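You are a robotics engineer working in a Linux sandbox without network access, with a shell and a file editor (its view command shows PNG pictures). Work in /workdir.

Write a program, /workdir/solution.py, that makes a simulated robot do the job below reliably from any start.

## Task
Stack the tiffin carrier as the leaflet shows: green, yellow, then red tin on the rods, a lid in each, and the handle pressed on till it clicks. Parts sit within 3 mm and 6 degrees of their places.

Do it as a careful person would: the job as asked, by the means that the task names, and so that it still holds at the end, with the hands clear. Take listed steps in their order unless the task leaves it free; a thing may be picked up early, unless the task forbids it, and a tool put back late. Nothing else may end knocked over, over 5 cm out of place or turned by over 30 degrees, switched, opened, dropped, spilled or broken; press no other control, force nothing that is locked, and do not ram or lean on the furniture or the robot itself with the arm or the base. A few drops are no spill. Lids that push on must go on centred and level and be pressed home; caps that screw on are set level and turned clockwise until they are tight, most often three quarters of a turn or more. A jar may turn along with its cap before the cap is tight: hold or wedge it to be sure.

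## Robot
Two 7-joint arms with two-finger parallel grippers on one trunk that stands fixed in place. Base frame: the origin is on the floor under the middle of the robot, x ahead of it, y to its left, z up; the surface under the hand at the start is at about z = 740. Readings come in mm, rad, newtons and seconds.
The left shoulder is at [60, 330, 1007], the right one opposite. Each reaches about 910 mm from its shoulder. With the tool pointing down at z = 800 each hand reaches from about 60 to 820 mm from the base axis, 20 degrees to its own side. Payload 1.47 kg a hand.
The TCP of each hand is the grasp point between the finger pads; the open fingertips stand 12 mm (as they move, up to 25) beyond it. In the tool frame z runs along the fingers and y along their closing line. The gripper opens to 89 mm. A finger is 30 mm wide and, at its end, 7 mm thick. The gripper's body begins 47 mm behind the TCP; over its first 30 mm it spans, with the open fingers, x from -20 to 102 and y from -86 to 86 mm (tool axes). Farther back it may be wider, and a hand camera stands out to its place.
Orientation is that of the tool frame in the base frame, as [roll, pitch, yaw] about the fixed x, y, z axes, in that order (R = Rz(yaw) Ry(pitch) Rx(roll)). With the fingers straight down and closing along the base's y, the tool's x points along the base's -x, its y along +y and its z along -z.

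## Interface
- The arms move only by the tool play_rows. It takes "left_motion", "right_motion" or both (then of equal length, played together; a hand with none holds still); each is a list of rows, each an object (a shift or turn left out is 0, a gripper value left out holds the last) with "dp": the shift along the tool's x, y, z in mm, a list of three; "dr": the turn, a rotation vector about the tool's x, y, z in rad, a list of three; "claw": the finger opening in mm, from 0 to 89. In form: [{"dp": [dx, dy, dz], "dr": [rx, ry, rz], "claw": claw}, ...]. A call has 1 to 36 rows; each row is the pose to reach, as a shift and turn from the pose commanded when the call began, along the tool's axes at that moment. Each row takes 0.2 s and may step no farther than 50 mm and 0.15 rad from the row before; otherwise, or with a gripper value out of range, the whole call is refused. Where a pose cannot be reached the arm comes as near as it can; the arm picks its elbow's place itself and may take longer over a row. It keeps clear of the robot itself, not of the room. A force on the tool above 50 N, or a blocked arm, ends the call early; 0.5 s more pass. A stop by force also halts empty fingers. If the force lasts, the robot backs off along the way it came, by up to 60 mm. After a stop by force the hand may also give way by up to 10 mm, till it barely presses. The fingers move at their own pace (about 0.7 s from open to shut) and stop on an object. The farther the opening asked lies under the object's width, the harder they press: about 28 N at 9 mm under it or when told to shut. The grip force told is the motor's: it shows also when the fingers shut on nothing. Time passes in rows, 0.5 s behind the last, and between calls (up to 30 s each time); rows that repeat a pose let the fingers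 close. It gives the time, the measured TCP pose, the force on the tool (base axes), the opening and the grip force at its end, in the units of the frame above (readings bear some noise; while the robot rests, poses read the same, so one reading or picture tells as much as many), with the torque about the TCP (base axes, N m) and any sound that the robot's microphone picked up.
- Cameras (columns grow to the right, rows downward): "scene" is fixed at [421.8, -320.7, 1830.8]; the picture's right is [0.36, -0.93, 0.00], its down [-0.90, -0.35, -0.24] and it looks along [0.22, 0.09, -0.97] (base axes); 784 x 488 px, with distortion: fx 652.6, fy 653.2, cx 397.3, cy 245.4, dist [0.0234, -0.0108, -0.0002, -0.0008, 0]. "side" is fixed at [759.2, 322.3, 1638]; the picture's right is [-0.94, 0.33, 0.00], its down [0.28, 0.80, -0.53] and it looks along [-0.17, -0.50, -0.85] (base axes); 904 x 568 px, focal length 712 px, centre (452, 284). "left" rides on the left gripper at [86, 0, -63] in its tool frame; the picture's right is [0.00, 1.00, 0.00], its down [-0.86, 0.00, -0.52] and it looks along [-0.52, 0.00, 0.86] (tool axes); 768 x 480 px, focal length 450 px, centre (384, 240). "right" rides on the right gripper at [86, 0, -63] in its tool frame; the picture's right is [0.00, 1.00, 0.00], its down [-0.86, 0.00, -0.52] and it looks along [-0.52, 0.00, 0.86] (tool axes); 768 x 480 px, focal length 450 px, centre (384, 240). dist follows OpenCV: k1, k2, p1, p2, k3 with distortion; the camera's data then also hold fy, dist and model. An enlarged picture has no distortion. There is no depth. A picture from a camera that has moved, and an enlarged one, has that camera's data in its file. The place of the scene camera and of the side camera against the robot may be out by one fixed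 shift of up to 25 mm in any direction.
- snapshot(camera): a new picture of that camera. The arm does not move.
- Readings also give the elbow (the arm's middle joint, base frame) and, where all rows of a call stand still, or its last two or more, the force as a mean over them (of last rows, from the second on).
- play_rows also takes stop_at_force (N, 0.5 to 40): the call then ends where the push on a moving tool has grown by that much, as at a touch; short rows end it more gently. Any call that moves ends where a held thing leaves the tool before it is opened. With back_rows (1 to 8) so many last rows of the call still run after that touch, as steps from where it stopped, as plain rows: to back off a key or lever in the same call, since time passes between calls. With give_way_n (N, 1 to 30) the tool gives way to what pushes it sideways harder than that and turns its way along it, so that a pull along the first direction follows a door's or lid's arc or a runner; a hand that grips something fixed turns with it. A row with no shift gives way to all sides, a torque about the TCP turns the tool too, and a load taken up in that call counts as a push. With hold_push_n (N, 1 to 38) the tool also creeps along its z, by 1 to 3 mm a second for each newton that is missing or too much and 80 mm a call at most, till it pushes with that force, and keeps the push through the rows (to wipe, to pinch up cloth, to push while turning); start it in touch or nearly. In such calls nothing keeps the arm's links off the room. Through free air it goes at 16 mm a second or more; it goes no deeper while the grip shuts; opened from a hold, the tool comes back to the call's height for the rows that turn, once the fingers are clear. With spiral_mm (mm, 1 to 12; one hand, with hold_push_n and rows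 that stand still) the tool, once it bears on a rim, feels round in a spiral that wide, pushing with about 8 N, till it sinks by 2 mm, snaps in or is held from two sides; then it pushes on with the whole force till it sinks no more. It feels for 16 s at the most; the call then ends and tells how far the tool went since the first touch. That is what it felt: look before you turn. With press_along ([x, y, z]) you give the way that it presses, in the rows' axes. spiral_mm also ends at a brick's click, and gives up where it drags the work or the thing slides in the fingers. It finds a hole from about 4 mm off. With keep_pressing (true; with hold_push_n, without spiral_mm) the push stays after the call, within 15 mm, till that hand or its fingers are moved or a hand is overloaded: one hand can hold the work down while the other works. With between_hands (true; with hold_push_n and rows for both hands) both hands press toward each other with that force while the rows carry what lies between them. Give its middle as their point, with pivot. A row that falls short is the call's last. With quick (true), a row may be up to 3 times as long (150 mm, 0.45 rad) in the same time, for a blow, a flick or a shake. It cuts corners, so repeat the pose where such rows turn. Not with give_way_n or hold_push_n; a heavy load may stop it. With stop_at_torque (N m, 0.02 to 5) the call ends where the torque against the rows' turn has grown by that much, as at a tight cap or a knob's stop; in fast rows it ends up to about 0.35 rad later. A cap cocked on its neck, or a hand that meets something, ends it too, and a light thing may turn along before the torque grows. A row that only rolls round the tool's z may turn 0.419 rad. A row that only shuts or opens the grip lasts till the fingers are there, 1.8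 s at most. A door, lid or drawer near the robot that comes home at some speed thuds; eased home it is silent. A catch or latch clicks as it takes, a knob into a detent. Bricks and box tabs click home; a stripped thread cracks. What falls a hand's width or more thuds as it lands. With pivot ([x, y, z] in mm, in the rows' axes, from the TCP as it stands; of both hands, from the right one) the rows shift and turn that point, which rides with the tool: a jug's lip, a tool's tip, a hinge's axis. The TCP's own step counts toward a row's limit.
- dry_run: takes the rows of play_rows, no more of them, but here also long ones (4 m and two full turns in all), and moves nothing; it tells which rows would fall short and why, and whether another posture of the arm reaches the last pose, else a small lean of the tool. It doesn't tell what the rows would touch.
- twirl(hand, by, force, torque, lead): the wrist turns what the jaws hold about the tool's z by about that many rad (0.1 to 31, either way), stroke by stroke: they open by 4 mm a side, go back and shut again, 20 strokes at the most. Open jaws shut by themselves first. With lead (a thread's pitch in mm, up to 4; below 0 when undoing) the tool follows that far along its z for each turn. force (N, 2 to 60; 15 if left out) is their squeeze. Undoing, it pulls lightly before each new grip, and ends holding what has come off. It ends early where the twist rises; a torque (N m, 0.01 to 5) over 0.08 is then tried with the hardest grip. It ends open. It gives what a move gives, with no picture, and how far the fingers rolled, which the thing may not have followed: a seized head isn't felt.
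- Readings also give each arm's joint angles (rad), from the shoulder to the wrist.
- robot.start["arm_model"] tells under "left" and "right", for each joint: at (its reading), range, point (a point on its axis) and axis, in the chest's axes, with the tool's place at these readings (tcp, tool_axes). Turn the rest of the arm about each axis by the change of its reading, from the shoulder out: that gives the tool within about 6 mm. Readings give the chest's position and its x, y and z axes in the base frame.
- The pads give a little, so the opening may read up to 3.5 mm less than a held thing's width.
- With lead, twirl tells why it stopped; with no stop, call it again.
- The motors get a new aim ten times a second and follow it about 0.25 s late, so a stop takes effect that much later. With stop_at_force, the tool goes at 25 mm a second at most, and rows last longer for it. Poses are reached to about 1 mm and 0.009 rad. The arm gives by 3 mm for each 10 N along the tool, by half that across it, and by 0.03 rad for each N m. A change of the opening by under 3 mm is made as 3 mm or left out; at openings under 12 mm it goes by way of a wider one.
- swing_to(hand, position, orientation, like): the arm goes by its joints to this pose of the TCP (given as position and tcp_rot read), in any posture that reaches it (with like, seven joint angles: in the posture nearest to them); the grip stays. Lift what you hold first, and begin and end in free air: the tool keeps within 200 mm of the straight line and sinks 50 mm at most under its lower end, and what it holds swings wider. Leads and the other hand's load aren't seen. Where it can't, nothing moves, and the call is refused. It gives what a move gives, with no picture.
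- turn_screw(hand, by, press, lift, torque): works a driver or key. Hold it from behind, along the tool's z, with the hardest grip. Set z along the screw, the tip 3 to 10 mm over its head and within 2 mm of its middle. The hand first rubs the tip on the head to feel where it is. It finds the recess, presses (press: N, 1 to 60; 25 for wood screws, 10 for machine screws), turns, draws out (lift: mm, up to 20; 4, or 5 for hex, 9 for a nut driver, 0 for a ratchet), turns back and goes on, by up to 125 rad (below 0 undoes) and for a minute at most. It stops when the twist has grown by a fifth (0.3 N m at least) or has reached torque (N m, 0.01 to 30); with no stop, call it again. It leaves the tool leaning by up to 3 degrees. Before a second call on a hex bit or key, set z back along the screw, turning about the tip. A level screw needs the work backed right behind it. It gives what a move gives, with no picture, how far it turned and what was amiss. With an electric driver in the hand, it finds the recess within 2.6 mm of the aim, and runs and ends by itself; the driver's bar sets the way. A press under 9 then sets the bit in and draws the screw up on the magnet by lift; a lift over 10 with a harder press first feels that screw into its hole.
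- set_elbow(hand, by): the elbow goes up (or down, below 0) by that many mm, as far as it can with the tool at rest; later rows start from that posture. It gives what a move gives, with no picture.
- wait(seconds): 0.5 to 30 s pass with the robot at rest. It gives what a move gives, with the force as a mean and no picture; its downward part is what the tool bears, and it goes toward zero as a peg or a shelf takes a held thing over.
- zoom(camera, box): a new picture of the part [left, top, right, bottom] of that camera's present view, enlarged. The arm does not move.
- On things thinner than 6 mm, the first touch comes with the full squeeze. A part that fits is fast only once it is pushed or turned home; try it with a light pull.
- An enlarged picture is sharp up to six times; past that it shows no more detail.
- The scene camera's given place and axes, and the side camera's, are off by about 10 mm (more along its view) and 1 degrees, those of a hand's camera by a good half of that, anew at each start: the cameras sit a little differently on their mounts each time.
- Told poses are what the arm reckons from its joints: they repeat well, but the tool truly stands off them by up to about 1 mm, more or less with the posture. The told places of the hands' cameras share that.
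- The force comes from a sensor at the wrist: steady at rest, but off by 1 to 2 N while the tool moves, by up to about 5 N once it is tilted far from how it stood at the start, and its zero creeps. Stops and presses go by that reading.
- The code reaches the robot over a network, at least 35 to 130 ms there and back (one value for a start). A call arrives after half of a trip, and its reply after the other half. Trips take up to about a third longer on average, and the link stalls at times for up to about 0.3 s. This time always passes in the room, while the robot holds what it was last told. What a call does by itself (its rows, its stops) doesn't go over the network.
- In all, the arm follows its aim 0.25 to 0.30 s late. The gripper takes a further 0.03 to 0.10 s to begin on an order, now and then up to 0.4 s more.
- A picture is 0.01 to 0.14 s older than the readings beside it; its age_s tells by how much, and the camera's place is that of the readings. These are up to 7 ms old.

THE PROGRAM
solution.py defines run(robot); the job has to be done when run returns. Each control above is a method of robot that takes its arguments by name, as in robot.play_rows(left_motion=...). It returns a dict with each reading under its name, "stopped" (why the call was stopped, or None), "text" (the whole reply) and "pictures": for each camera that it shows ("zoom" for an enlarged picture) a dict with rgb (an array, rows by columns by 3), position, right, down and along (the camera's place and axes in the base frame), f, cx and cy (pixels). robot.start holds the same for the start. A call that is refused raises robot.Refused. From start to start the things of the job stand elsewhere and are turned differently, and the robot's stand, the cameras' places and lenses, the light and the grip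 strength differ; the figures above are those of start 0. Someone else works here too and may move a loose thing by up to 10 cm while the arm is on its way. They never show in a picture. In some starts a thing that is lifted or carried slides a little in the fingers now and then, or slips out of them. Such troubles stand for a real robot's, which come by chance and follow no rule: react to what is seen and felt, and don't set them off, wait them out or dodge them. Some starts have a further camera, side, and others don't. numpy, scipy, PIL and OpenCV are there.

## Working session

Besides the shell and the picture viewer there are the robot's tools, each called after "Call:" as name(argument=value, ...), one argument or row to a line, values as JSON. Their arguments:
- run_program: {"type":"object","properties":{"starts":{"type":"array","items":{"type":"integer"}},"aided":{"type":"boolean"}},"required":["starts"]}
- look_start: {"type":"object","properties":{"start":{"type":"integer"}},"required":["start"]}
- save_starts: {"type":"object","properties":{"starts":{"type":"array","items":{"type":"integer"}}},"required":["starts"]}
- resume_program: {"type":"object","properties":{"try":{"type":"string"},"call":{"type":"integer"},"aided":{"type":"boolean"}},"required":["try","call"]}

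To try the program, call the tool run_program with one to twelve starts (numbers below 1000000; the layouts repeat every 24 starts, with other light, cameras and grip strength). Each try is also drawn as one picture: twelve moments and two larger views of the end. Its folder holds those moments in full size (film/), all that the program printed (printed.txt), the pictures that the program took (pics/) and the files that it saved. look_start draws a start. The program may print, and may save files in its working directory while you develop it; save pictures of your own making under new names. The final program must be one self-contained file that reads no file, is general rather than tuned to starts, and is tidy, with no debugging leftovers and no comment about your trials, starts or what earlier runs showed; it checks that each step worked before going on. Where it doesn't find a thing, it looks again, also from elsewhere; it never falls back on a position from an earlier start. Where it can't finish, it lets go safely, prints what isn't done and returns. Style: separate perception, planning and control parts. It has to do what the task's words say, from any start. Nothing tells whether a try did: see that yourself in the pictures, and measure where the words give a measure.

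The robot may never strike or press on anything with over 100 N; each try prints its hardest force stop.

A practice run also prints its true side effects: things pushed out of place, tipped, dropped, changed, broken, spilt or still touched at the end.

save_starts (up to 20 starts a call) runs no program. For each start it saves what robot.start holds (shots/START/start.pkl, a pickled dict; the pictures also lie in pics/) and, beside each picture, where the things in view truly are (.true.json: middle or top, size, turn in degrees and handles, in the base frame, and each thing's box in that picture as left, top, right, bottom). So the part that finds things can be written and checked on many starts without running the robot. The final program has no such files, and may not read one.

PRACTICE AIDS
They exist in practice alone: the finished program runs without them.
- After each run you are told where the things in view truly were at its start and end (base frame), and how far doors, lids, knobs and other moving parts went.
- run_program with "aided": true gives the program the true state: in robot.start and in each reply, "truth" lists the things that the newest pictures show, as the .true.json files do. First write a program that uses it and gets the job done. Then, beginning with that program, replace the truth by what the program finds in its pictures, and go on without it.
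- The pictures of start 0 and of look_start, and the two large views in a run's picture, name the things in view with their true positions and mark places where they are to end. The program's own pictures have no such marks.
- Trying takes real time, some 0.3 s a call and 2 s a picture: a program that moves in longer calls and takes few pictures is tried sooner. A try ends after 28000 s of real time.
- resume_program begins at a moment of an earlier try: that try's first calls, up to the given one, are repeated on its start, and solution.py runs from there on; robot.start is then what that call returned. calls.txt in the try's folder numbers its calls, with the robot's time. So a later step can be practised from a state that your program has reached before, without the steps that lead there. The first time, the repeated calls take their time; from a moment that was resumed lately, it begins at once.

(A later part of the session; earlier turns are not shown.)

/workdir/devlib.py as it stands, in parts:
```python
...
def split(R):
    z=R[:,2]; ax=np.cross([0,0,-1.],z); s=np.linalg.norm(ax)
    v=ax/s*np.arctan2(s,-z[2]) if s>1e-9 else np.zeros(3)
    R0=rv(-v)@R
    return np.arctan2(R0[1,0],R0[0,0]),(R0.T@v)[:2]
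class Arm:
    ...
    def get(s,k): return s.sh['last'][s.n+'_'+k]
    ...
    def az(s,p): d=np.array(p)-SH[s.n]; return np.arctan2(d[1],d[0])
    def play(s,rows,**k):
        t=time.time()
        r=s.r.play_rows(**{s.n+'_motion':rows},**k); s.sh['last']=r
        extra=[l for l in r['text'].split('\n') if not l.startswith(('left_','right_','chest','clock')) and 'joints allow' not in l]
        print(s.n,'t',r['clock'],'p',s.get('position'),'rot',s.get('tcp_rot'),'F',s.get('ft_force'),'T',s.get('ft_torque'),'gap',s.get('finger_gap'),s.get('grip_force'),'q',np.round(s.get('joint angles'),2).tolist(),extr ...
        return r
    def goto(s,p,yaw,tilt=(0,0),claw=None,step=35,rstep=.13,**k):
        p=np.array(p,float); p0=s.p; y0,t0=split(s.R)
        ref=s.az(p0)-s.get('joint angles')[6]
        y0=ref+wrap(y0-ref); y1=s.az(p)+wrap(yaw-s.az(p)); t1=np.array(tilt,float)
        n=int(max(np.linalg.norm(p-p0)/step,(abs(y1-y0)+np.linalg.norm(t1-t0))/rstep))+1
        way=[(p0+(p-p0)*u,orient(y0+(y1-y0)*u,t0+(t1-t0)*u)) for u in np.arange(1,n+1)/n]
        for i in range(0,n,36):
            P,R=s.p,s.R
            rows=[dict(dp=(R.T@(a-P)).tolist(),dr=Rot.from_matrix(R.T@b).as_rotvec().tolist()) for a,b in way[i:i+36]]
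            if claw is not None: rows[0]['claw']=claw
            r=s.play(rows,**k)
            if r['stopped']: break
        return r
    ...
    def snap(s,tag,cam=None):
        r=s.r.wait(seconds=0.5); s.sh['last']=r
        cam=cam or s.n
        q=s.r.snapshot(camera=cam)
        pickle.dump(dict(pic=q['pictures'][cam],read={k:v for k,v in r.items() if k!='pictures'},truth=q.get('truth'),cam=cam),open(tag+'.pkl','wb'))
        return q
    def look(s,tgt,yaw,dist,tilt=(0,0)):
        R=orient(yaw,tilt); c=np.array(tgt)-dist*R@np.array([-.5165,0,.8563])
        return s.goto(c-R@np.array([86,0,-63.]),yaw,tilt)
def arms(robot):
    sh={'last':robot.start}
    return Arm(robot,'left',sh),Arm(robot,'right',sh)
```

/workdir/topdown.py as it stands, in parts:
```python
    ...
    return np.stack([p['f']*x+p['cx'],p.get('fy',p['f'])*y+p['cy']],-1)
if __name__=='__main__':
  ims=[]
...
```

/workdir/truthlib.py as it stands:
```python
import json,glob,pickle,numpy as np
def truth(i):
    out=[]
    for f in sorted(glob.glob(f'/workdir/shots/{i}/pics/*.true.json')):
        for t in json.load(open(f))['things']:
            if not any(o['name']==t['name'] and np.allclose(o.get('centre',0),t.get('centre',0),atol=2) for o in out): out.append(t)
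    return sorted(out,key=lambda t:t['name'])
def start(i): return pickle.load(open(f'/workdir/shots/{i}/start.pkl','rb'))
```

View /workdir/pics/m.png

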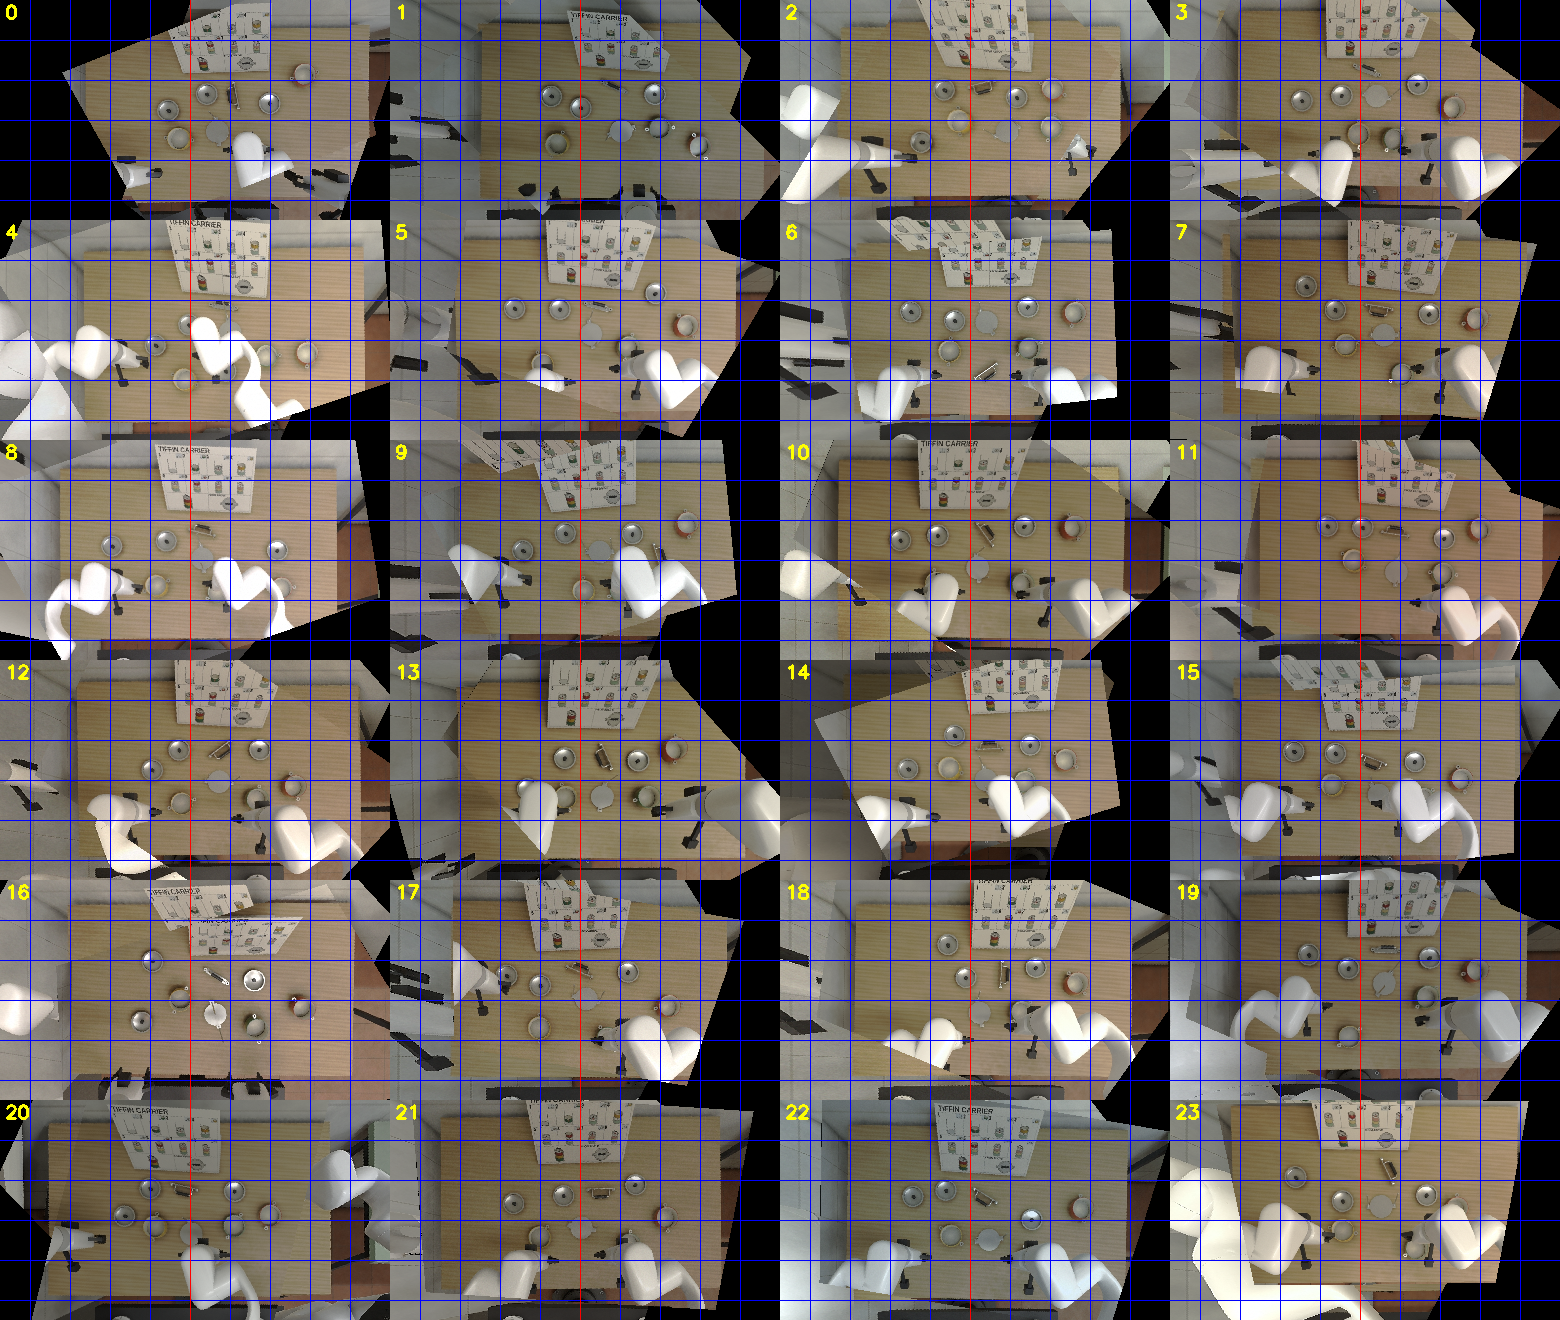

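```bash
cd /workdir; python3 -c "
import cv2,numpy as np
d='runs/004_start0/pics/'
def c(n,x,y,w=260,s=3):
    im=cv2.imread(d+n+'_right.png')[y:y+int(w*.8),x:x+w]; return cv2.resize(im,(780,624),interpolation=cv2.INTER_CUBIC)
a=[c('017',260,135),c('021',255,120),c('040',245,110,280),c('048',255,125),c('074',255,110),c('094',250,272)]
m=np.vstack([np.hstack(a[i:i+2]) for i in (0,2,4)])
cv2.imwrite('pics/m.png',(255*(m/255.)**.7).astype(np.uint8))
"
```

```text
(no output)
```

View /workdir/pics/m.png

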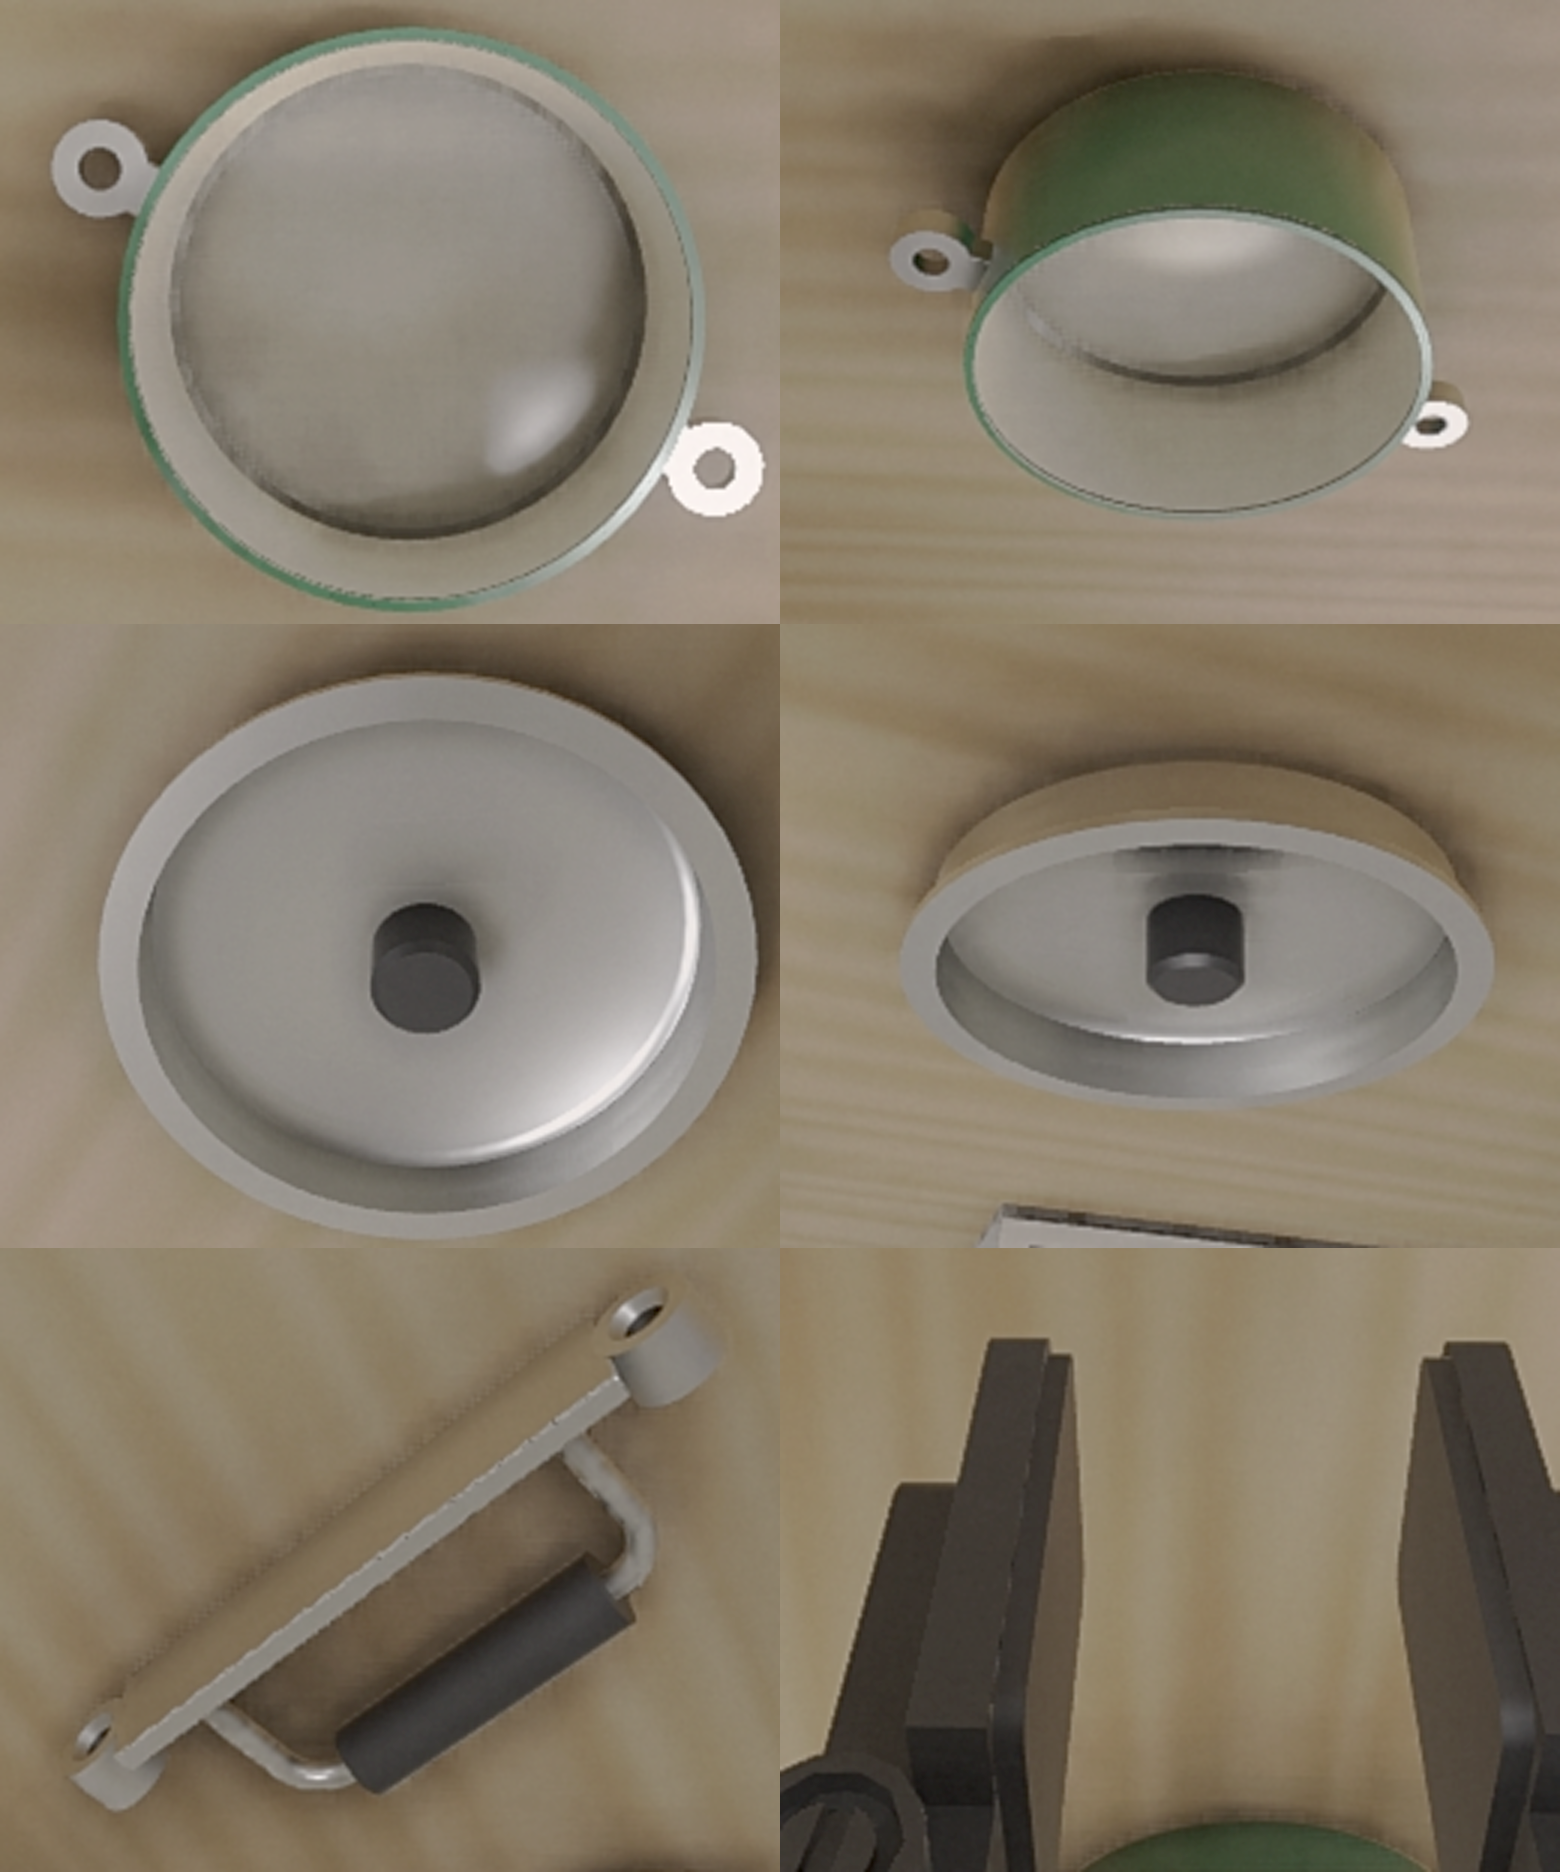

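```bash
cd /workdir; python3 -c "
import pickle,glob,numpy as np
from scipy.spatial.transform import Rotation as Rot
from truthlib import *
np.set_printoptions(precision=4,suppress=True,linewidth=200)
def mount(p,r,h):
    R=Rot.from_euler('xyz',r[h+'_tcp_rot']).as_matrix(); C=np.array([p['right'],p['down'],p['along']]).T
    return (R.T@(p['position']-r[h+'_position'])).round(2), Rot.from_matrix(R.T@C).as_rotvec()
for f in sorted(glob.glob('runs/004_start0/*.pkl')):
    d=pickle.load(open(f,'rb')); print(f.split('/')[-1],*mount(d['pic'],d['read'],'right'))
for i in range(8):
    s=start(i); print(i,*mount(s['pictures']['left'],s,'left'),*mount(s['pictures']['right'],s,'right'))
"
```

```text
fing0.pkl [ 85.83   0.28 -64.13] [-0.4282 -0.428   1.5279]
fing14.pkl [ 85.83   0.28 -64.03] [-0.4282 -0.428   1.5279]
fing30.pkl [ 85.73   0.28 -64.03] [-0.4282 -0.428   1.5279]
fing60.pkl [ 85.83   0.28 -64.13] [-0.4283 -0.428   1.5279]
fing89.pkl [ 85.73   0.29 -64.13] [-0.4282 -0.428   1.5279]
fr0.pkl [ 85.68   0.42 -64.1 ] [-0.4286 -0.425   1.5278]
fr1.pkl [ 85.59   0.09 -64.01] [-0.4278 -0.4271  1.5289]
fr2.pkl [ 85.84   0.17 -64.  ] [-0.424  -0.424   1.5285]
fr3.pkl [ 85.63   0.27 -63.79] [-0.4246 -0.4255  1.5279]
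fr4.pkl [ 85.83   0.07 -64.2 ] [-0.4267 -0.4234  1.5283]
h0.pkl [ 85.78   0.19 -63.86] [-0.4282 -0.4264  1.5297]
h1.pkl [ 85.9   -0.01 -64.07] [-0.4287 -0.4264  1.5279]
h2.pkl [ 85.64   0.14 -64.27] [-0.4275 -0.4255  1.5273]
lid0.pkl [ 85.59   0.18 -63.86] [-0.4257 -0.4239  1.529 ]
lid1.pkl [ 85.8    0.53 -64.06] [-0.4254 -0.4257  1.5278]
lid2.pkl [ 85.69   0.15 -64.2 ] [-0.4294 -0.4243  1.5289]
lid3.pkl [ 86.06   0.09 -64.02] [-0.4285 -0.4258  1.5297]
tin0.pkl [ 85.26   0.3  -63.97] [-0.4277 -0.4242  1.5296]
tin1.pkl [ 85.67   0.09 -63.97] [-0.4284 -0.4278  1.5285]
tin2.pkl [ 85.71   0.38 -64.16] [-0.4244 -0.4278  1.5286]
tin3.pkl [ 85.31   0.01 -64.18] [-0.4256 -0.4264  1.5281]
tin4.pkl [ 85.73   0.26 -63.99] [-0.4252 -0.4272  1.5274]
tin5.pkl [ 85.73   0.28 -64.03] [-0.4236 -0.4253  1.5291]
tin6.pkl [ 85.83   0.57 -64.09] [-0.4245 -0.4249  1.5296]
tin7.pkl [ 85.75   0.3  -64.2 ] [-0.4263 -0.424   1.5299]
0 [ 86.7    1.19 -64.  ] [-0.4265 -0.4243  1.5286] [ 85.63   0.46 -63.83] [-0.4276 -0.4257  1.5293]
1 [ 86.4    1.46 -63.8 ] [-0.4248 -0.4276  1.5295] [ 85.41   0.13 -64.56] [-0.4247 -0.4264  1.5304]
2 [ 88.9    1.39 -62.6 ] [-0.4254 -0.4274  1.5285] [ 85.6    0.09 -63.9 ] [-0.4257 -0.4273  1.5272]
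3 [ 86.27   1.07 -63.87] [-0.4236 -0.4252  1.5279] [ 85.83   0.33 -64.13] [-0.4248 -0.4267  1.5294]
4 [ 86.3    1.26 -64.  ] [-0.4277 -0.4276  1.5283] [ 85.73   0.34 -63.93] [-0.4281 -0.4275  1.529 ]
5 [ 86.3    1.39 -64.  ] [-0.4247 -0.4267  1.5297] [ 85.9    0.25 -64.2 ] [-0.4248 -0.4266  1.5286]
6 [ 86.6    1.22 -64.  ] [-0.4272 -0.4255  1.5281] [ 85.8    0.21 -64.  ] [-0.4266 -0.4255  1.5283]
7 [ 86.3    1.46 -64.1 ] [-0.4254 -0.4262  1.5297] [ 85.7    0.43 -64.2 ] [-0.4254 -0.4267  1.5302]
```

```bash
mkdir -p /workdir/src; cd /workdir; cat > src/0_head.py <<'E'
"""Stacks a tiffin carrier: green, yellow and red tin on the rods, a lid in each, the handle on top.

Lengths are in mm and angles in rad. A pose is a 4 x 4 matrix, in the base frame unless its
name says otherwise. The file has these parts: geometry, shapes, perception, planning, control
and the job, which ties them together.
"""
import itertools
from dataclasses import dataclass, field

import cv2
import numpy as np
from scipy.ndimage import maximum_filter
from scipy.spatial.transform import Rotation

# ================================================================================ geometry

X, Y, Z = np.eye(3)


def turn(vector):
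    """The rotation matrix of a rotation vector."""
    return cv2.Rodrigues(np.asarray(vector, float))[0]


def turn_vector(matrix):
    return Rotation.from_matrix(matrix[:3, :3]).as_rotvec()


def make_pose(position=(0, 0, 0), rotation=np.eye(3)):
    pose = np.eye(4)
    pose[:3, :3], pose[:3, 3] = rotation, position
    return pose


def inverse(pose):
    return make_pose(-pose[:3, :3].T @ pose[:3, 3], pose[:3, :3].T)


def apply(pose, points):
    return np.asarray(points, float) @ pose[:3, :3].T + pose[:3, 3]


def shifted(pose, shift):
    return make_pose(pose[:3, 3] + shift, pose[:3, :3])


def nudged(pose, step):
    """The pose after a shift (step[:3]) and a turn about its own origin (step[3:])."""
    return make_pose(pose[:3, 3] + step[:3], turn(step[3:]) @ pose[:3, :3])


def difference(pose, other):
    """The step that nudges other into pose."""
    return np.r_[pose[:3, 3] - other[:3, 3], turn_vector(pose[:3, :3] @ other[:3, :3].T)]


def length(vector):
    return np.linalg.norm(vector, axis=-1)


def unit(vector):
    return vector / np.maximum(length(vector), 1e-9)[..., None]


def wrap(angle, period=2 * np.pi):
    return (angle + period / 2) % period - period / 2


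def bearing(vector):
    return np.arctan2(vector[1], vector[0])


def heading(angle):
    return np.array([np.cos(angle), np.sin(angle), 0.0])


E
cat > src/1_shapes.py <<'E'
# ================================================================================== shapes


class Tube:
    """A cylinder from start to end, hollow where it has a bore."""

    def __init__(self, start, end, radius, bore=0.0):
        self.start, self.end = np.array(start, float), np.array(end, float)
        self.radius, self.bore = radius, bore
        self.axis, self.height = unit(self.end - self.start), length(self.end - self.start)

    def hides(self, points, rays):
        """Which of the rays that leave the points run through this solid."""
        skin = 0.2
        along, speed = (points - self.start) @ self.axis, rays @ self.axis + 1e-9
        ends = np.array([skin - along, self.height - skin - along]) / speed
        offset = points - self.start - along[:, None] * self.axis
        drift = rays - speed[:, None] * self.axis
        square = (drift * drift).sum(1) + 1e-12
        middle = -(offset * drift).sum(1) / square
        miss = (offset * offset).sum(1) - middle ** 2 * square

        def inside(radius):
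            half = np.sqrt(np.maximum(radius ** 2 - miss, 0) / square)
            enter = np.maximum(np.maximum(ends.min(0), middle - half), 0)
            return np.maximum(np.minimum(ends.max(0), middle + half) - enter, 0)

        return inside(self.radius - skin) - (inside(self.bore + skin) if self.bore else 0) > 0.01

    def distance(self, points):
        """How far the points are from this solid."""
        along = (points - self.start) @ self.axis
        out = length(points - self.start - along[:, None] * self.axis)
        return np.hypot(np.maximum(np.maximum(out - self.radius, self.bore - out), 0),
                        np.maximum(np.maximum(-along, along - self.height), 0))

    def outline(self, eye, weight, count):
        """The two straight edges that an eye sees along the sides."""
        side = eye - self.start - ((eye - self.start) @ self.axis) * self.axis
        cosine = min(self.radius / max(length(side), 1e-6), 1.0)
        toward, across = unit(side) * cosine, np.cross(self.axis, unit(side)) * np.sqrt(1 - cosine ** 2)
        offsets = self.radius * np.array([toward + across, toward - across])
        return np.vstack([line(self.start + off, self.end + off, weight, count) for off in offsets])


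class Block:
    """A box between two opposite corners."""

    def __init__(self, corner, opposite):
        self.low, self.high = np.minimum(corner, opposite), np.maximum(corner, opposite)

    def hides(self, points, rays):
        skin = 0.2
        planes = np.array([self.low + skin - points, self.high - skin - points]) / (rays + 1e-9)
        return planes.max(0).min(1) > np.maximum(planes.min(0).max(1), 0)

    def distance(self, points):
        return length(np.maximum(np.maximum(self.low - points, points - self.high), 0))


def line(start, end, weight, count):
    """Edge samples of a straight edge: rows of point, direction and weight."""
    start, end = np.array(start, float), np.array(end, float)
    points = start + (end - start) * ((np.arange(count) + 0.5) / count)[:, None]
    return np.c_[points, np.tile(unit(end - start), (count, 1)), np.full(count, weight)]


def ring(centre, radius, weight, count, plane=(X, Y)):
    """Edge samples of a circle."""
    angles = ((np.arange(count) + 0.5) * 2 * np.pi / count)[:, None]
    out = np.cos(angles) * plane[0] + np.sin(angles) * plane[1]
    forward = np.cos(angles) * plane[1] - np.sin(angles) * plane[0]
    return np.c_[np.array(centre) + radius * out, forward, np.full(count, weight)]


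class Shape:
    """A thing in its own frame: solids, sharp edges, and tubes whose outline shows."""

    def __init__(self, solids, edges, outlines=()):
        self.solids, self.edges, self.outlines = solids, np.vstack(edges), outlines

    def hides(self, points, eye):
        rays = unit(eye - points)
        return np.any([solid.hides(points, rays) for solid in self.solids], axis=0)

    def edges_seen_from(self, eye):
        edges = np.vstack([self.edges] + [tube.outline(eye, *how) for tube, *how in self.outlines])
        return edges[~self.hides(edges[:, :3], eye)]

    def distance(self, points):
        return min(solid.distance(points).min() for solid in self.solids)


E
cat > dims.py <<'E'
import pickle,glob,sys
exec(open('/workdir/src/0_head.py').read()); exec(open('/workdir/src/1_shapes.py').read().split('def tin_shape')[0])
np.set_printoptions(precision=3,suppress=True,linewidth=200)
class View:
    def __init__(s,p):
        s.rgb=p['rgb']; s.f=p['f']; s.c=np.array([p['cx'],p['cy']])-0.5
        s.told=make_pose(p['position'],Rotation.from_matrix(np.array([p['right'],p['down'],p['along']]).T).as_matrix())
        im=s.rgb.astype(np.float32); im*=120/np.median(im)
        r,g,b=cv2.split(im)
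        ch=cv2.merge([cv2.GaussianBlur(.3*r+.59*g+.11*b,(0,0),.7),cv2.GaussianBlur(1.2*(r-g),(0,0),1.0),cv2.GaussianBlur(1.0*((r+g)/2-b),(0,0),1.0)])
        s.gx=cv2.Scharr(ch,-1,1,0,scale=1/32); s.gy=cv2.Scharr(ch,-1,0,1,scale=1/32)
    def proj(s,cam,P,df=0):
        c=apply(inverse(cam),P); return c[:,:2]/c[:,2:]*(s.f+df)+s.c
    def match(s,uv,n,sig):
        st=np.arange(-int(2.5*sig+2)*2,int(2.5*sig+2)*2+1)*.5
        m=(uv[:,None]+st[None,:,None]*n[:,None]).astype(np.float32)
        gx=cv2.remap(s.gx,m,None,cv2.INTER_CUBIC); gy=cv2.remap(s.gy,m,None,cv2.INTER_CUBIC)
        a=length(gx*n[:,None,:1]+gy*n[:,None,1:]); b=length(gx*n[:,None,1:]-gy*n[:,None,:1])
        l,c,r=a[:,:-2],a[:,1:-1],a[:,2:]
        pk=(c>l)&(c>=r)&(c>1.5*b[:,1:-1])
        d=st[1:-1]+.5*np.where(pk,.5*(l-r)/np.minimum(l-2*c+r,-1e-6),0)
        w=pk*c**2/(c**2+4**2)*np.exp(-.5*(d/sig)**2)
        W=w.sum(1); return (w*d).sum(1)/(W+1e-9), W/(W+.3)
def tin(d):
    w=Tube([0,0,0],[0,0,48],d['ro'],d['ri']); S=[w,Tube([0,0,0],[0,0,2],d['ro'])]
    E=[ring([0,0,48],d['ro'],1,90),ring([0,0,48],d['ri'],1,90),ring([0,0,d['zb']],d['ro'],.3,60),ring([0,0,d['zf']],d['ri'],.3,60)]
    for s in (-1,1):
        x=s*d['ex']; S.append(Tube([x,0,d['ez0']],[x,0,d['ez']],d['er'],d['eh']))
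        E+=[ring([x,0,d['ez']],d['er'],1,24),ring([x,0,d['ez']],d['eh'],1,16),ring([x,0,d['ez0']],d['er'],.3,24)]
    return Shape(S,E,[(w,.3,10)])
def lid(d):
    k=Tube([0,0,d['zf']],[0,0,d['kz']],d['kr']); 
    S=[k,Tube([0,0,d['zl']],[0,0,17],d['ro'],d['ri']),Tube([0,0,0],[0,0,16],d['rp'],d['ri']),Tube([0,0,0],[0,0,d['zf']],d['rp'])]
    E=[ring([0,0,17],d['ro'],1,90),ring([0,0,17],d['ri'],1,90),ring([0,0,d['zl']],d['ro'],.3,60),ring([0,0,0],d['rp'],.3,60),ring([0,0,d['zf']],d['kr'],1,24),ring([0,0,d['kz']],d['kr'],1,24)]
    return Shape(S,E,[(k,1,6)])
def frame(d):
    S=[Tube([0,0,0],[0,0,d['h']],d['r']),Block([-d['tx'],-d['ty'],0],[d['tx'],d['ty'],d['h']])]
    E=[ring([0,0,d['h']],d['r'],1,90),ring([0,0,0],d['r'],.3,90)]; O=[]
    for s in (-1,1):
        x=s*d['x']; t=Tube([x,0,d['h']],[x,0,d['zc']],d['rr']); S.append(t); O.append((t,.5,30))
        E+=[ring([x,0,d['zc']],d['rr'],1,12),line([s*d['tx'],-d['ty'],d['h']],[s*d['tx'],d['ty'],d['h']],1,6)]+[line([s*57,y,d['h']],[s*d['tx'],y,d['h']],1,5) for y in (-d['ty'],d['ty'])]
    return Shape(S,E,O)
def handle(d):
    g=Tube([-d['gl'],0,d['gz']],[d['gl'],0,d['gz']],d['gr']); S=[g,Block([-d['bl'],-d['bw'],0],[d['bl'],d['bw'],d['bt']])]
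    O=[(g,1,16)]; E=[]
    for s in (-1,1):
        x=s*d['x']; b=Tube([x,0,0],[x,0,d['bh']],d['br'],d['hr']); p=Tube([s*d['px'],0,d['bt']],[s*d['px'],0,28],d['pr']); S+=[b,p]; O+=[(b,1,5),(p,1,8)]
        E+=[ring([s*d['gl'],0,d['gz']],d['gr'],1,14,(Y,Z)),ring([x,0,0],d['br'],1,20),ring([x,0,d['bh']],d['br'],1,20),ring([x,0,d['bh']],d['hr'],1,12),ring([x,0,0],d['cs'],1,12)]
        E+=[line([-d['bl'],s*d['bw'],z],[d['bl'],s*d['bw'],z],1,20) for z in (0,d['bt'])]+[line([s*d['bl'],y,0],[s*d['bl'],y,d['bt']],1,2) for y in (-d['bw'],d['bw'])]
    return Shape(S,E,O)
B=dict(tin=tin,lid=lid,frame=frame,handle=handle)
D=dict(tin=dict(ro=52,ri=50,zb=0,zf=3,ex=63.5,ez=42,ez0=34,er=9,eh=4),lid=dict(ro=52,ri=46,zl=15,rp=48.5,zf=2,kz=15,kr=8.5),
 frame=dict(h=4,r=56,tx=72,ty=11,x=63.5,zc=171,rr=3),handle=dict(gl=30,gz=40,gr=8,bl=56,bw=12,bt=4,x=63.5,bh=12,br=9,hr=3.3,px=42,pr=2.8,cs=6))
def alledges(sh,eye): return np.vstack([sh.edges]+[t.outline(eye,*h) for t,*h in sh.outlines])
def P(x,y,yaw,z=740,roll=0): return make_pose([x,y,z],turn(Z*np.radians(yaw))@turn(X*np.radians(roll)))
if __name__=='__main__':
    H=P(739,-223,-169,750,96)@make_pose([0,0,-24])
    objs=[['tin',P(442,-379,65)],['lid',P(701,-405,0)],['frame',P(567,-147,6)],['handle',H],['tin',P(529,29,85)],['lid',P(747,-100,0)]]
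    V={f.split('/')[-1][:-4]:View(pickle.load(open(f,'rb'))['pic']) for f in sorted(glob.glob('runs/004_start0/*.pkl')) if 'fing' not in f}
    pairs=[(k,0) for k in V if 'tin' in k]+[(k,1) for k in V if 'lid' in k]+[(k,2) for k in V if 'fr' in k]+[(k,3) for k in ('h0','h1','h2','fr0','fr2','fr4')]+[(k,4) for k in ('fr0','fr1')]+[(k,5) for k in ('h0','h1','h2','fr1','fr2','fr3','fr4')]+[('fr2',1)]
    corr=np.eye(4); df=0
    keys=[(k,n) for k in D for n in D[k]]
    for it,sig in enumerate([10,10,7,7,5,5,3,3,2,2,2,1.5,1.5,1.5,1.2,1.2,1,1,1,1,.8,.8,.8]):
        N=7+6*len(objs)+len(keys)+2*len(pairs); A=np.zeros((N,N)); b=np.zeros(N); res=[]
        if it==0: off=np.zeros((len(pairs),2))
        for pi,(vk,oi) in enumerate(pairs):
            v=V[vk]; kind,pose=objs[oi]; cam=v.told@corr; eye=apply(inverse(pose),cam[:3,3]); sh=B[kind](D[kind])
            e=alledges(sh,eye); vis=~sh.hides(e[:,:3],eye); e=e[vis]
            uv=v.proj(cam,apply(pose,e[:,:3]),df); t=unit(v.proj(cam,apply(pose,e[:,:3]+.1*e[:,3:6]),df)-uv); n=t[:,::-1]*[1,-1]
            d,w=v.match(uv+off[pi],n,sig); w=w*e[:,6]; J=np.zeros((len(e),N)); h=1e-4
            f=lambda u:((u-uv)*n).sum(1)/h
            for j in range(6):
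                J[:,j]=f(v.proj(cam@nudged(np.eye(4),np.eye(6)[j]*h),apply(pose,e[:,:3]),df))
                J[:,7+6*oi+j]=f(v.proj(cam,apply(nudged(pose,np.eye(6)[j]*h),e[:,:3]),df))
            if it>12: J[:,6]=f(v.proj(cam,apply(pose,e[:,:3]),df+h))
            if it>8:
                for j,(k,nm) in enumerate(keys):
                    if k==kind: J[:,7+6*len(objs)+j]=f(v.proj(cam,apply(pose,alledges(B[k]({**D[k],nm:D[k][nm]+h}),eye)[vis,:3]),df))
                J[:,N-2*len(pairs)+2*pi:N-2*len(pairs)+2*pi+2]=n
            A+=J.T@(J*w[:,None]); b+=J.T@(w*d); res.append(w.sum()/e[:,6].sum())
        A+=np.diag(np.r_[[1e-3]*6,.01,([1e-2]*3+[100]*3)*len(objs),[.3]*len(keys),[5]*2*len(pairs)]); b[N-2*len(pairs):]-=5*off.ravel()
        x=np.linalg.solve(A,b); corr=corr@nudged(np.eye(4),x[:6]); df+=x[6]
        for i,o in enumerate(objs): o[1]=nudged(o[1],x[7+6*i:13+6*i])
        for j,(k,nm) in enumerate(keys): D[k][nm]+=x[7+6*len(objs)+j]
        off+=x[N-2*len(pairs):].reshape(-1,2)
    print('corr',corr[:3,3],turn_vector(corr),'df',df)
    for o in objs: print(o[0],o[1][:3,3],np.degrees(Rotation.from_matrix(o[1][:3,:3]).as_euler('xyz')))
    for k in D: print(k,{a:round(float(b),2) for a,b in D[k].items()})
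    print(np.round(res,2)); print(off.T)
    ims=[]
    for vk,oi in [('tin4',0),('lid3',1),('fr0',2),('h0',3),('fr2',3),('fr0',4)]:
        v=V[vk]; kind,pose=objs[oi]; cam=v.told@corr; e=B[kind](D[kind]).edges_seen_from(apply(inverse(pose),cam[:3,3])); uv=v.proj(cam,apply(pose,e[:,:3]),df)+off[pairs.index((vk,oi))]
        c=(uv.min(0)+uv.max(0))/2; s=480/np.ptp(uv,axis=0).max(); M=np.array([[s,0,260-s*c[0]],[0,s,260-s*c[1]]])
        im=cv2.warpAffine((255*(v.rgb[:,:,::-1]/255)**.7).astype(np.uint8),M,(520,520),flags=cv2.INTER_CUBIC)
        for p in uv: cv2.circle(im,tuple(np.round(M@[*p,1]).astype(int)),1,(0,0,255),-1)
        ims.append(im)
    cv2.imwrite('pics/m.png',np.vstack([np.hstack(ims[:3]),np.hstack(ims[3:])]))
    pickle.dump(corr,open('corr0_right.pkl','wb'))
E
time python3 dims.py
```

```text
corr [-4.434 -0.411 -3.883] [ 0.001 -0.011 -0.007] df -0.21321475689094516
tin [ 440.342 -378.289  738.451] [ 0.28  -0.049 64.584]
lid [ 700.43  -405.647  736.103] [ 0.176  0.227 -1.944]
frame [ 566.225 -147.495  740.633] [0.049 0.167 6.418]
handle [ 742.668 -247.04   749.347] [  96.188   -0.295 -169.173]
tin [528.981  28.351 738.021] [ 0.161  0.228 84.489]
lid [746.92  -99.596 736.696] [0.211 0.263 2.408]
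tin {'ro': 52.03, 'ri': 49.67, 'zb': 3.91, 'zf': 5.7, 'ex': 63.34, 'ez': 37.24, 'ez0': 37.22, 'er': 8.87, 'eh': 3.88}
lid {'ro': 52.24, 'ri': 45.94, 'zl': 16.88, 'rp': 45.31, 'zf': 2.07, 'kz': 14.46, 'kr': 8.85}
frame {'h': 0.04, 'r': 55.59, 'tx': 71.85, 'ty': 10.69, 'x': 63.56, 'zc': 168.29, 'rr': 2.89}
handle {'gl': 30.07, 'gz': 39.99, 'gr': 7.45, 'bl': 56.41, 'bw': 11.25, 'bt': 5.01, 'x': 63.65, 'bh': 12.03, 'br': 8.76, 'hr': 3.58, 'px': 42.4, 'pr': 1.69, 'cs': 5.7}
[0.72 0.71 0.72 0.73 0.71 0.71 0.74 0.7  0.73 0.72 0.73 0.71 0.65 0.66 0.69 0.7  0.68 0.57 0.61 0.55 0.59 0.59 0.64 0.71 0.68 0.74 0.72 0.73 0.74 0.73 0.74 0.73 0.71]
[[ 0.823 -0.098 -0.214  1.474 -0.328 -0.131  1.203  0.065  1.213 -0.135 -0.133 -1.619 -0.561 -0.013 -0.414  0.045  0.39  -0.108  0.091  0.224 -0.874 -0.341  0.442 -0.101  0.128 -0.129  0.269 -0.107
  -0.278 -0.533  0.197  0.252 -0.198]
 [ 0.039  0.69  -0.175  0.999 -0.537 -0.213  0.019 -0.025 -0.796 -0.709 -0.121  1.064  0.535  0.366 -0.146 -0.244 -0.329 -0.656  0.664  0.06   0.294 -0.553 -0.252  0.138 -0.095 -0.504  1.485 -0.023
  -0.217 -0.233  0.129 -0.329 -0.35 ]]
real	0m5.607s
user	0m10.229s
sys	0m0.224s
```

View /workdir/pics/m.png

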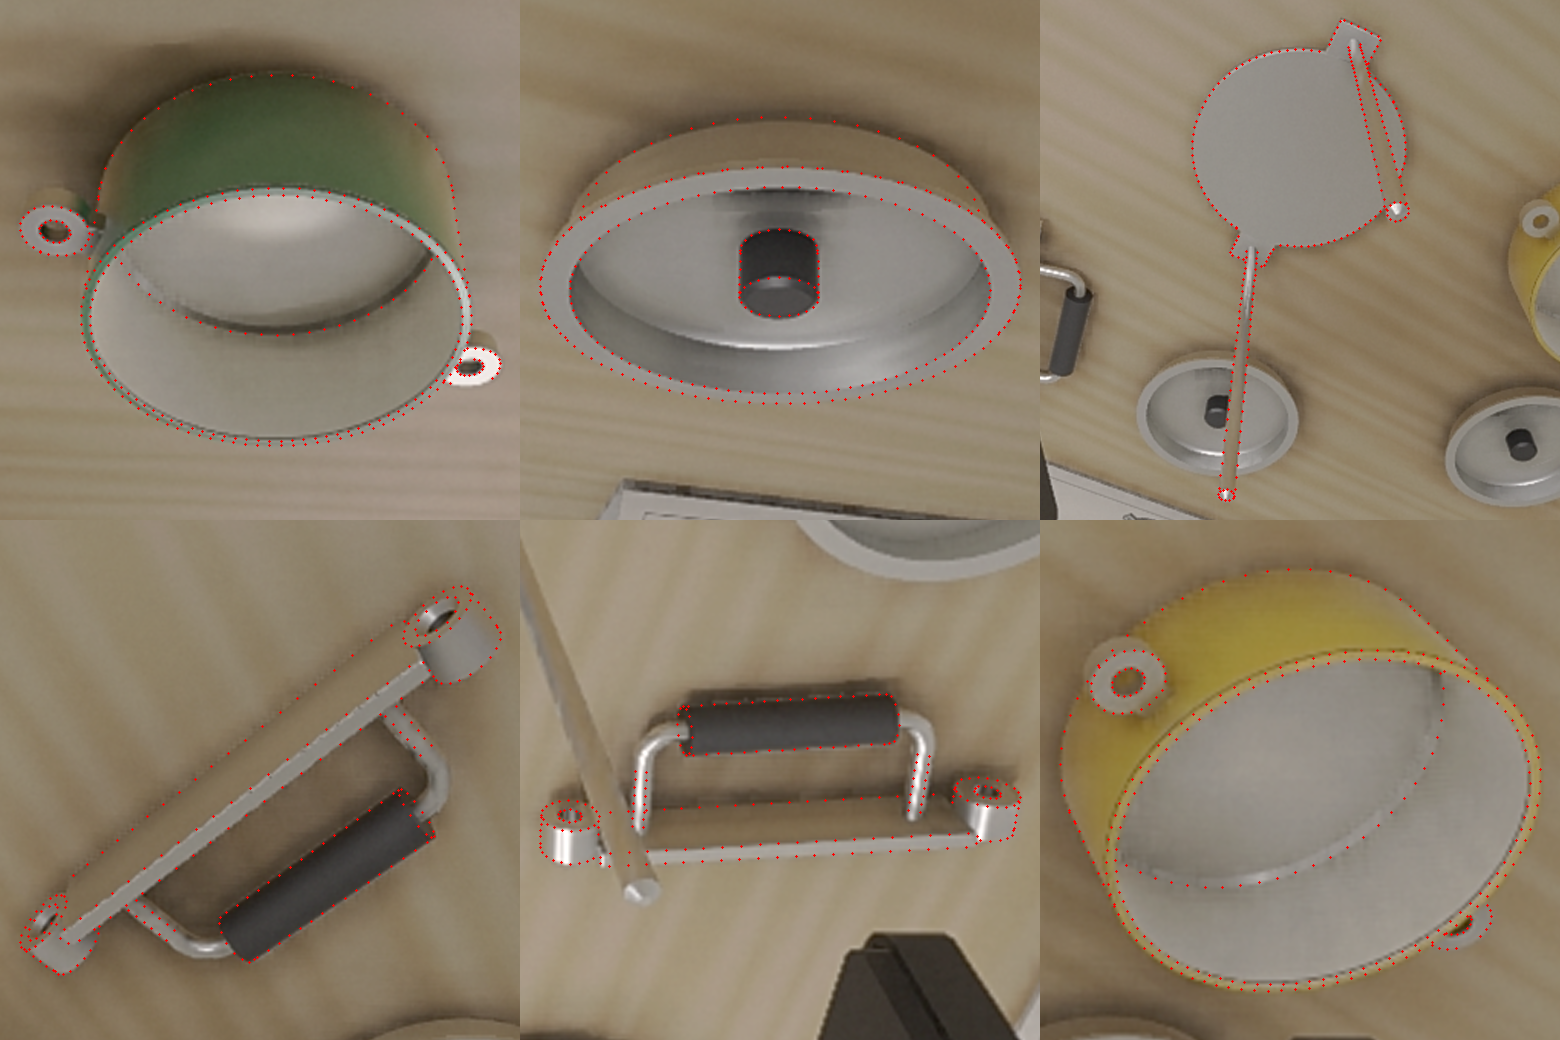

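```bash
cd /workdir; python3 - <<'E'
s=open('devlib.py').read()
s=s.replace("ref=s.az(p0)-s.get('joint angles')[6]","ref=s.az(p0)+s.get('joint angles')[6]*(1 if s.n=='left' else -1)")
s=s.replace("tolist(),extra","tolist(),'elb',np.round(s.get('elbow')).tolist(),extra")
open('devlib.py','w').write(s)
E
cat > solution.py <<'E'
import sys; sys.path.insert(0,'/workdir')
from devlib import *
def zoom(A,tag,P,half):
    r=A.r.wait(seconds=.5); A.sh['last']=r
    q=A.r.zoom(camera=A.n,box=[P[0]-half*1.6,P[1]-half,P[0]+half*1.6,P[1]+half])
    pickle.dump(dict(pic=q['pictures']['zoom'],read={k:v for k,v in r.items() if k!='pictures'},cam=A.n),open(tag+'.pkl','wb'))
def run(robot):
    L,R=arms(robot)
    d=np.radians
    L.goto([400,250,1050],d(0))
    r=robot.set_elbow(hand='left',by=200); print(r['text']); L.sh['last']=r
    R.goto([400,-150,950],d(0),claw=17)
    r=robot.set_elbow(hand='right',by=200); print(r['text']); L.sh['last']=r
    L.goto([400,130,1010],d(90),(0,-1.028))
    for y in (0,45,90,-45,-90):
        R.goto([400,-150,1030],d(y)); L.snap('g%d'%y)
    R.goto([400,-150,1030],d(-90),claw=30); L.snap('g30_-90')
    R.goto([400,-400,1000],d(0),claw=89)
    L.goto([450,330,1000],d(60))
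    for k,(yaw,dist,tilt) in enumerate([(100,240,(0,-.7)),(70,240,(0,-.4)),(70,240,(0,.3))]):
        L.look([669,89,748],d(yaw),dist,tilt); zoom(L,'lid%d'%k,(384,240),110 if k else 80)
    for k,(yaw,dist,tilt) in enumerate([(70,300,(0,.3)),(40,300,(0,-.3)),(100,280,(0,-.7))]):
        L.look([529,29,770],d(yaw),dist,tilt); zoom(L,'tin%d'%k,(384,240),125 if k<2 else 90)
    zoom(L,'ear',(350,195),35)
E
```

```text
(no output)
```

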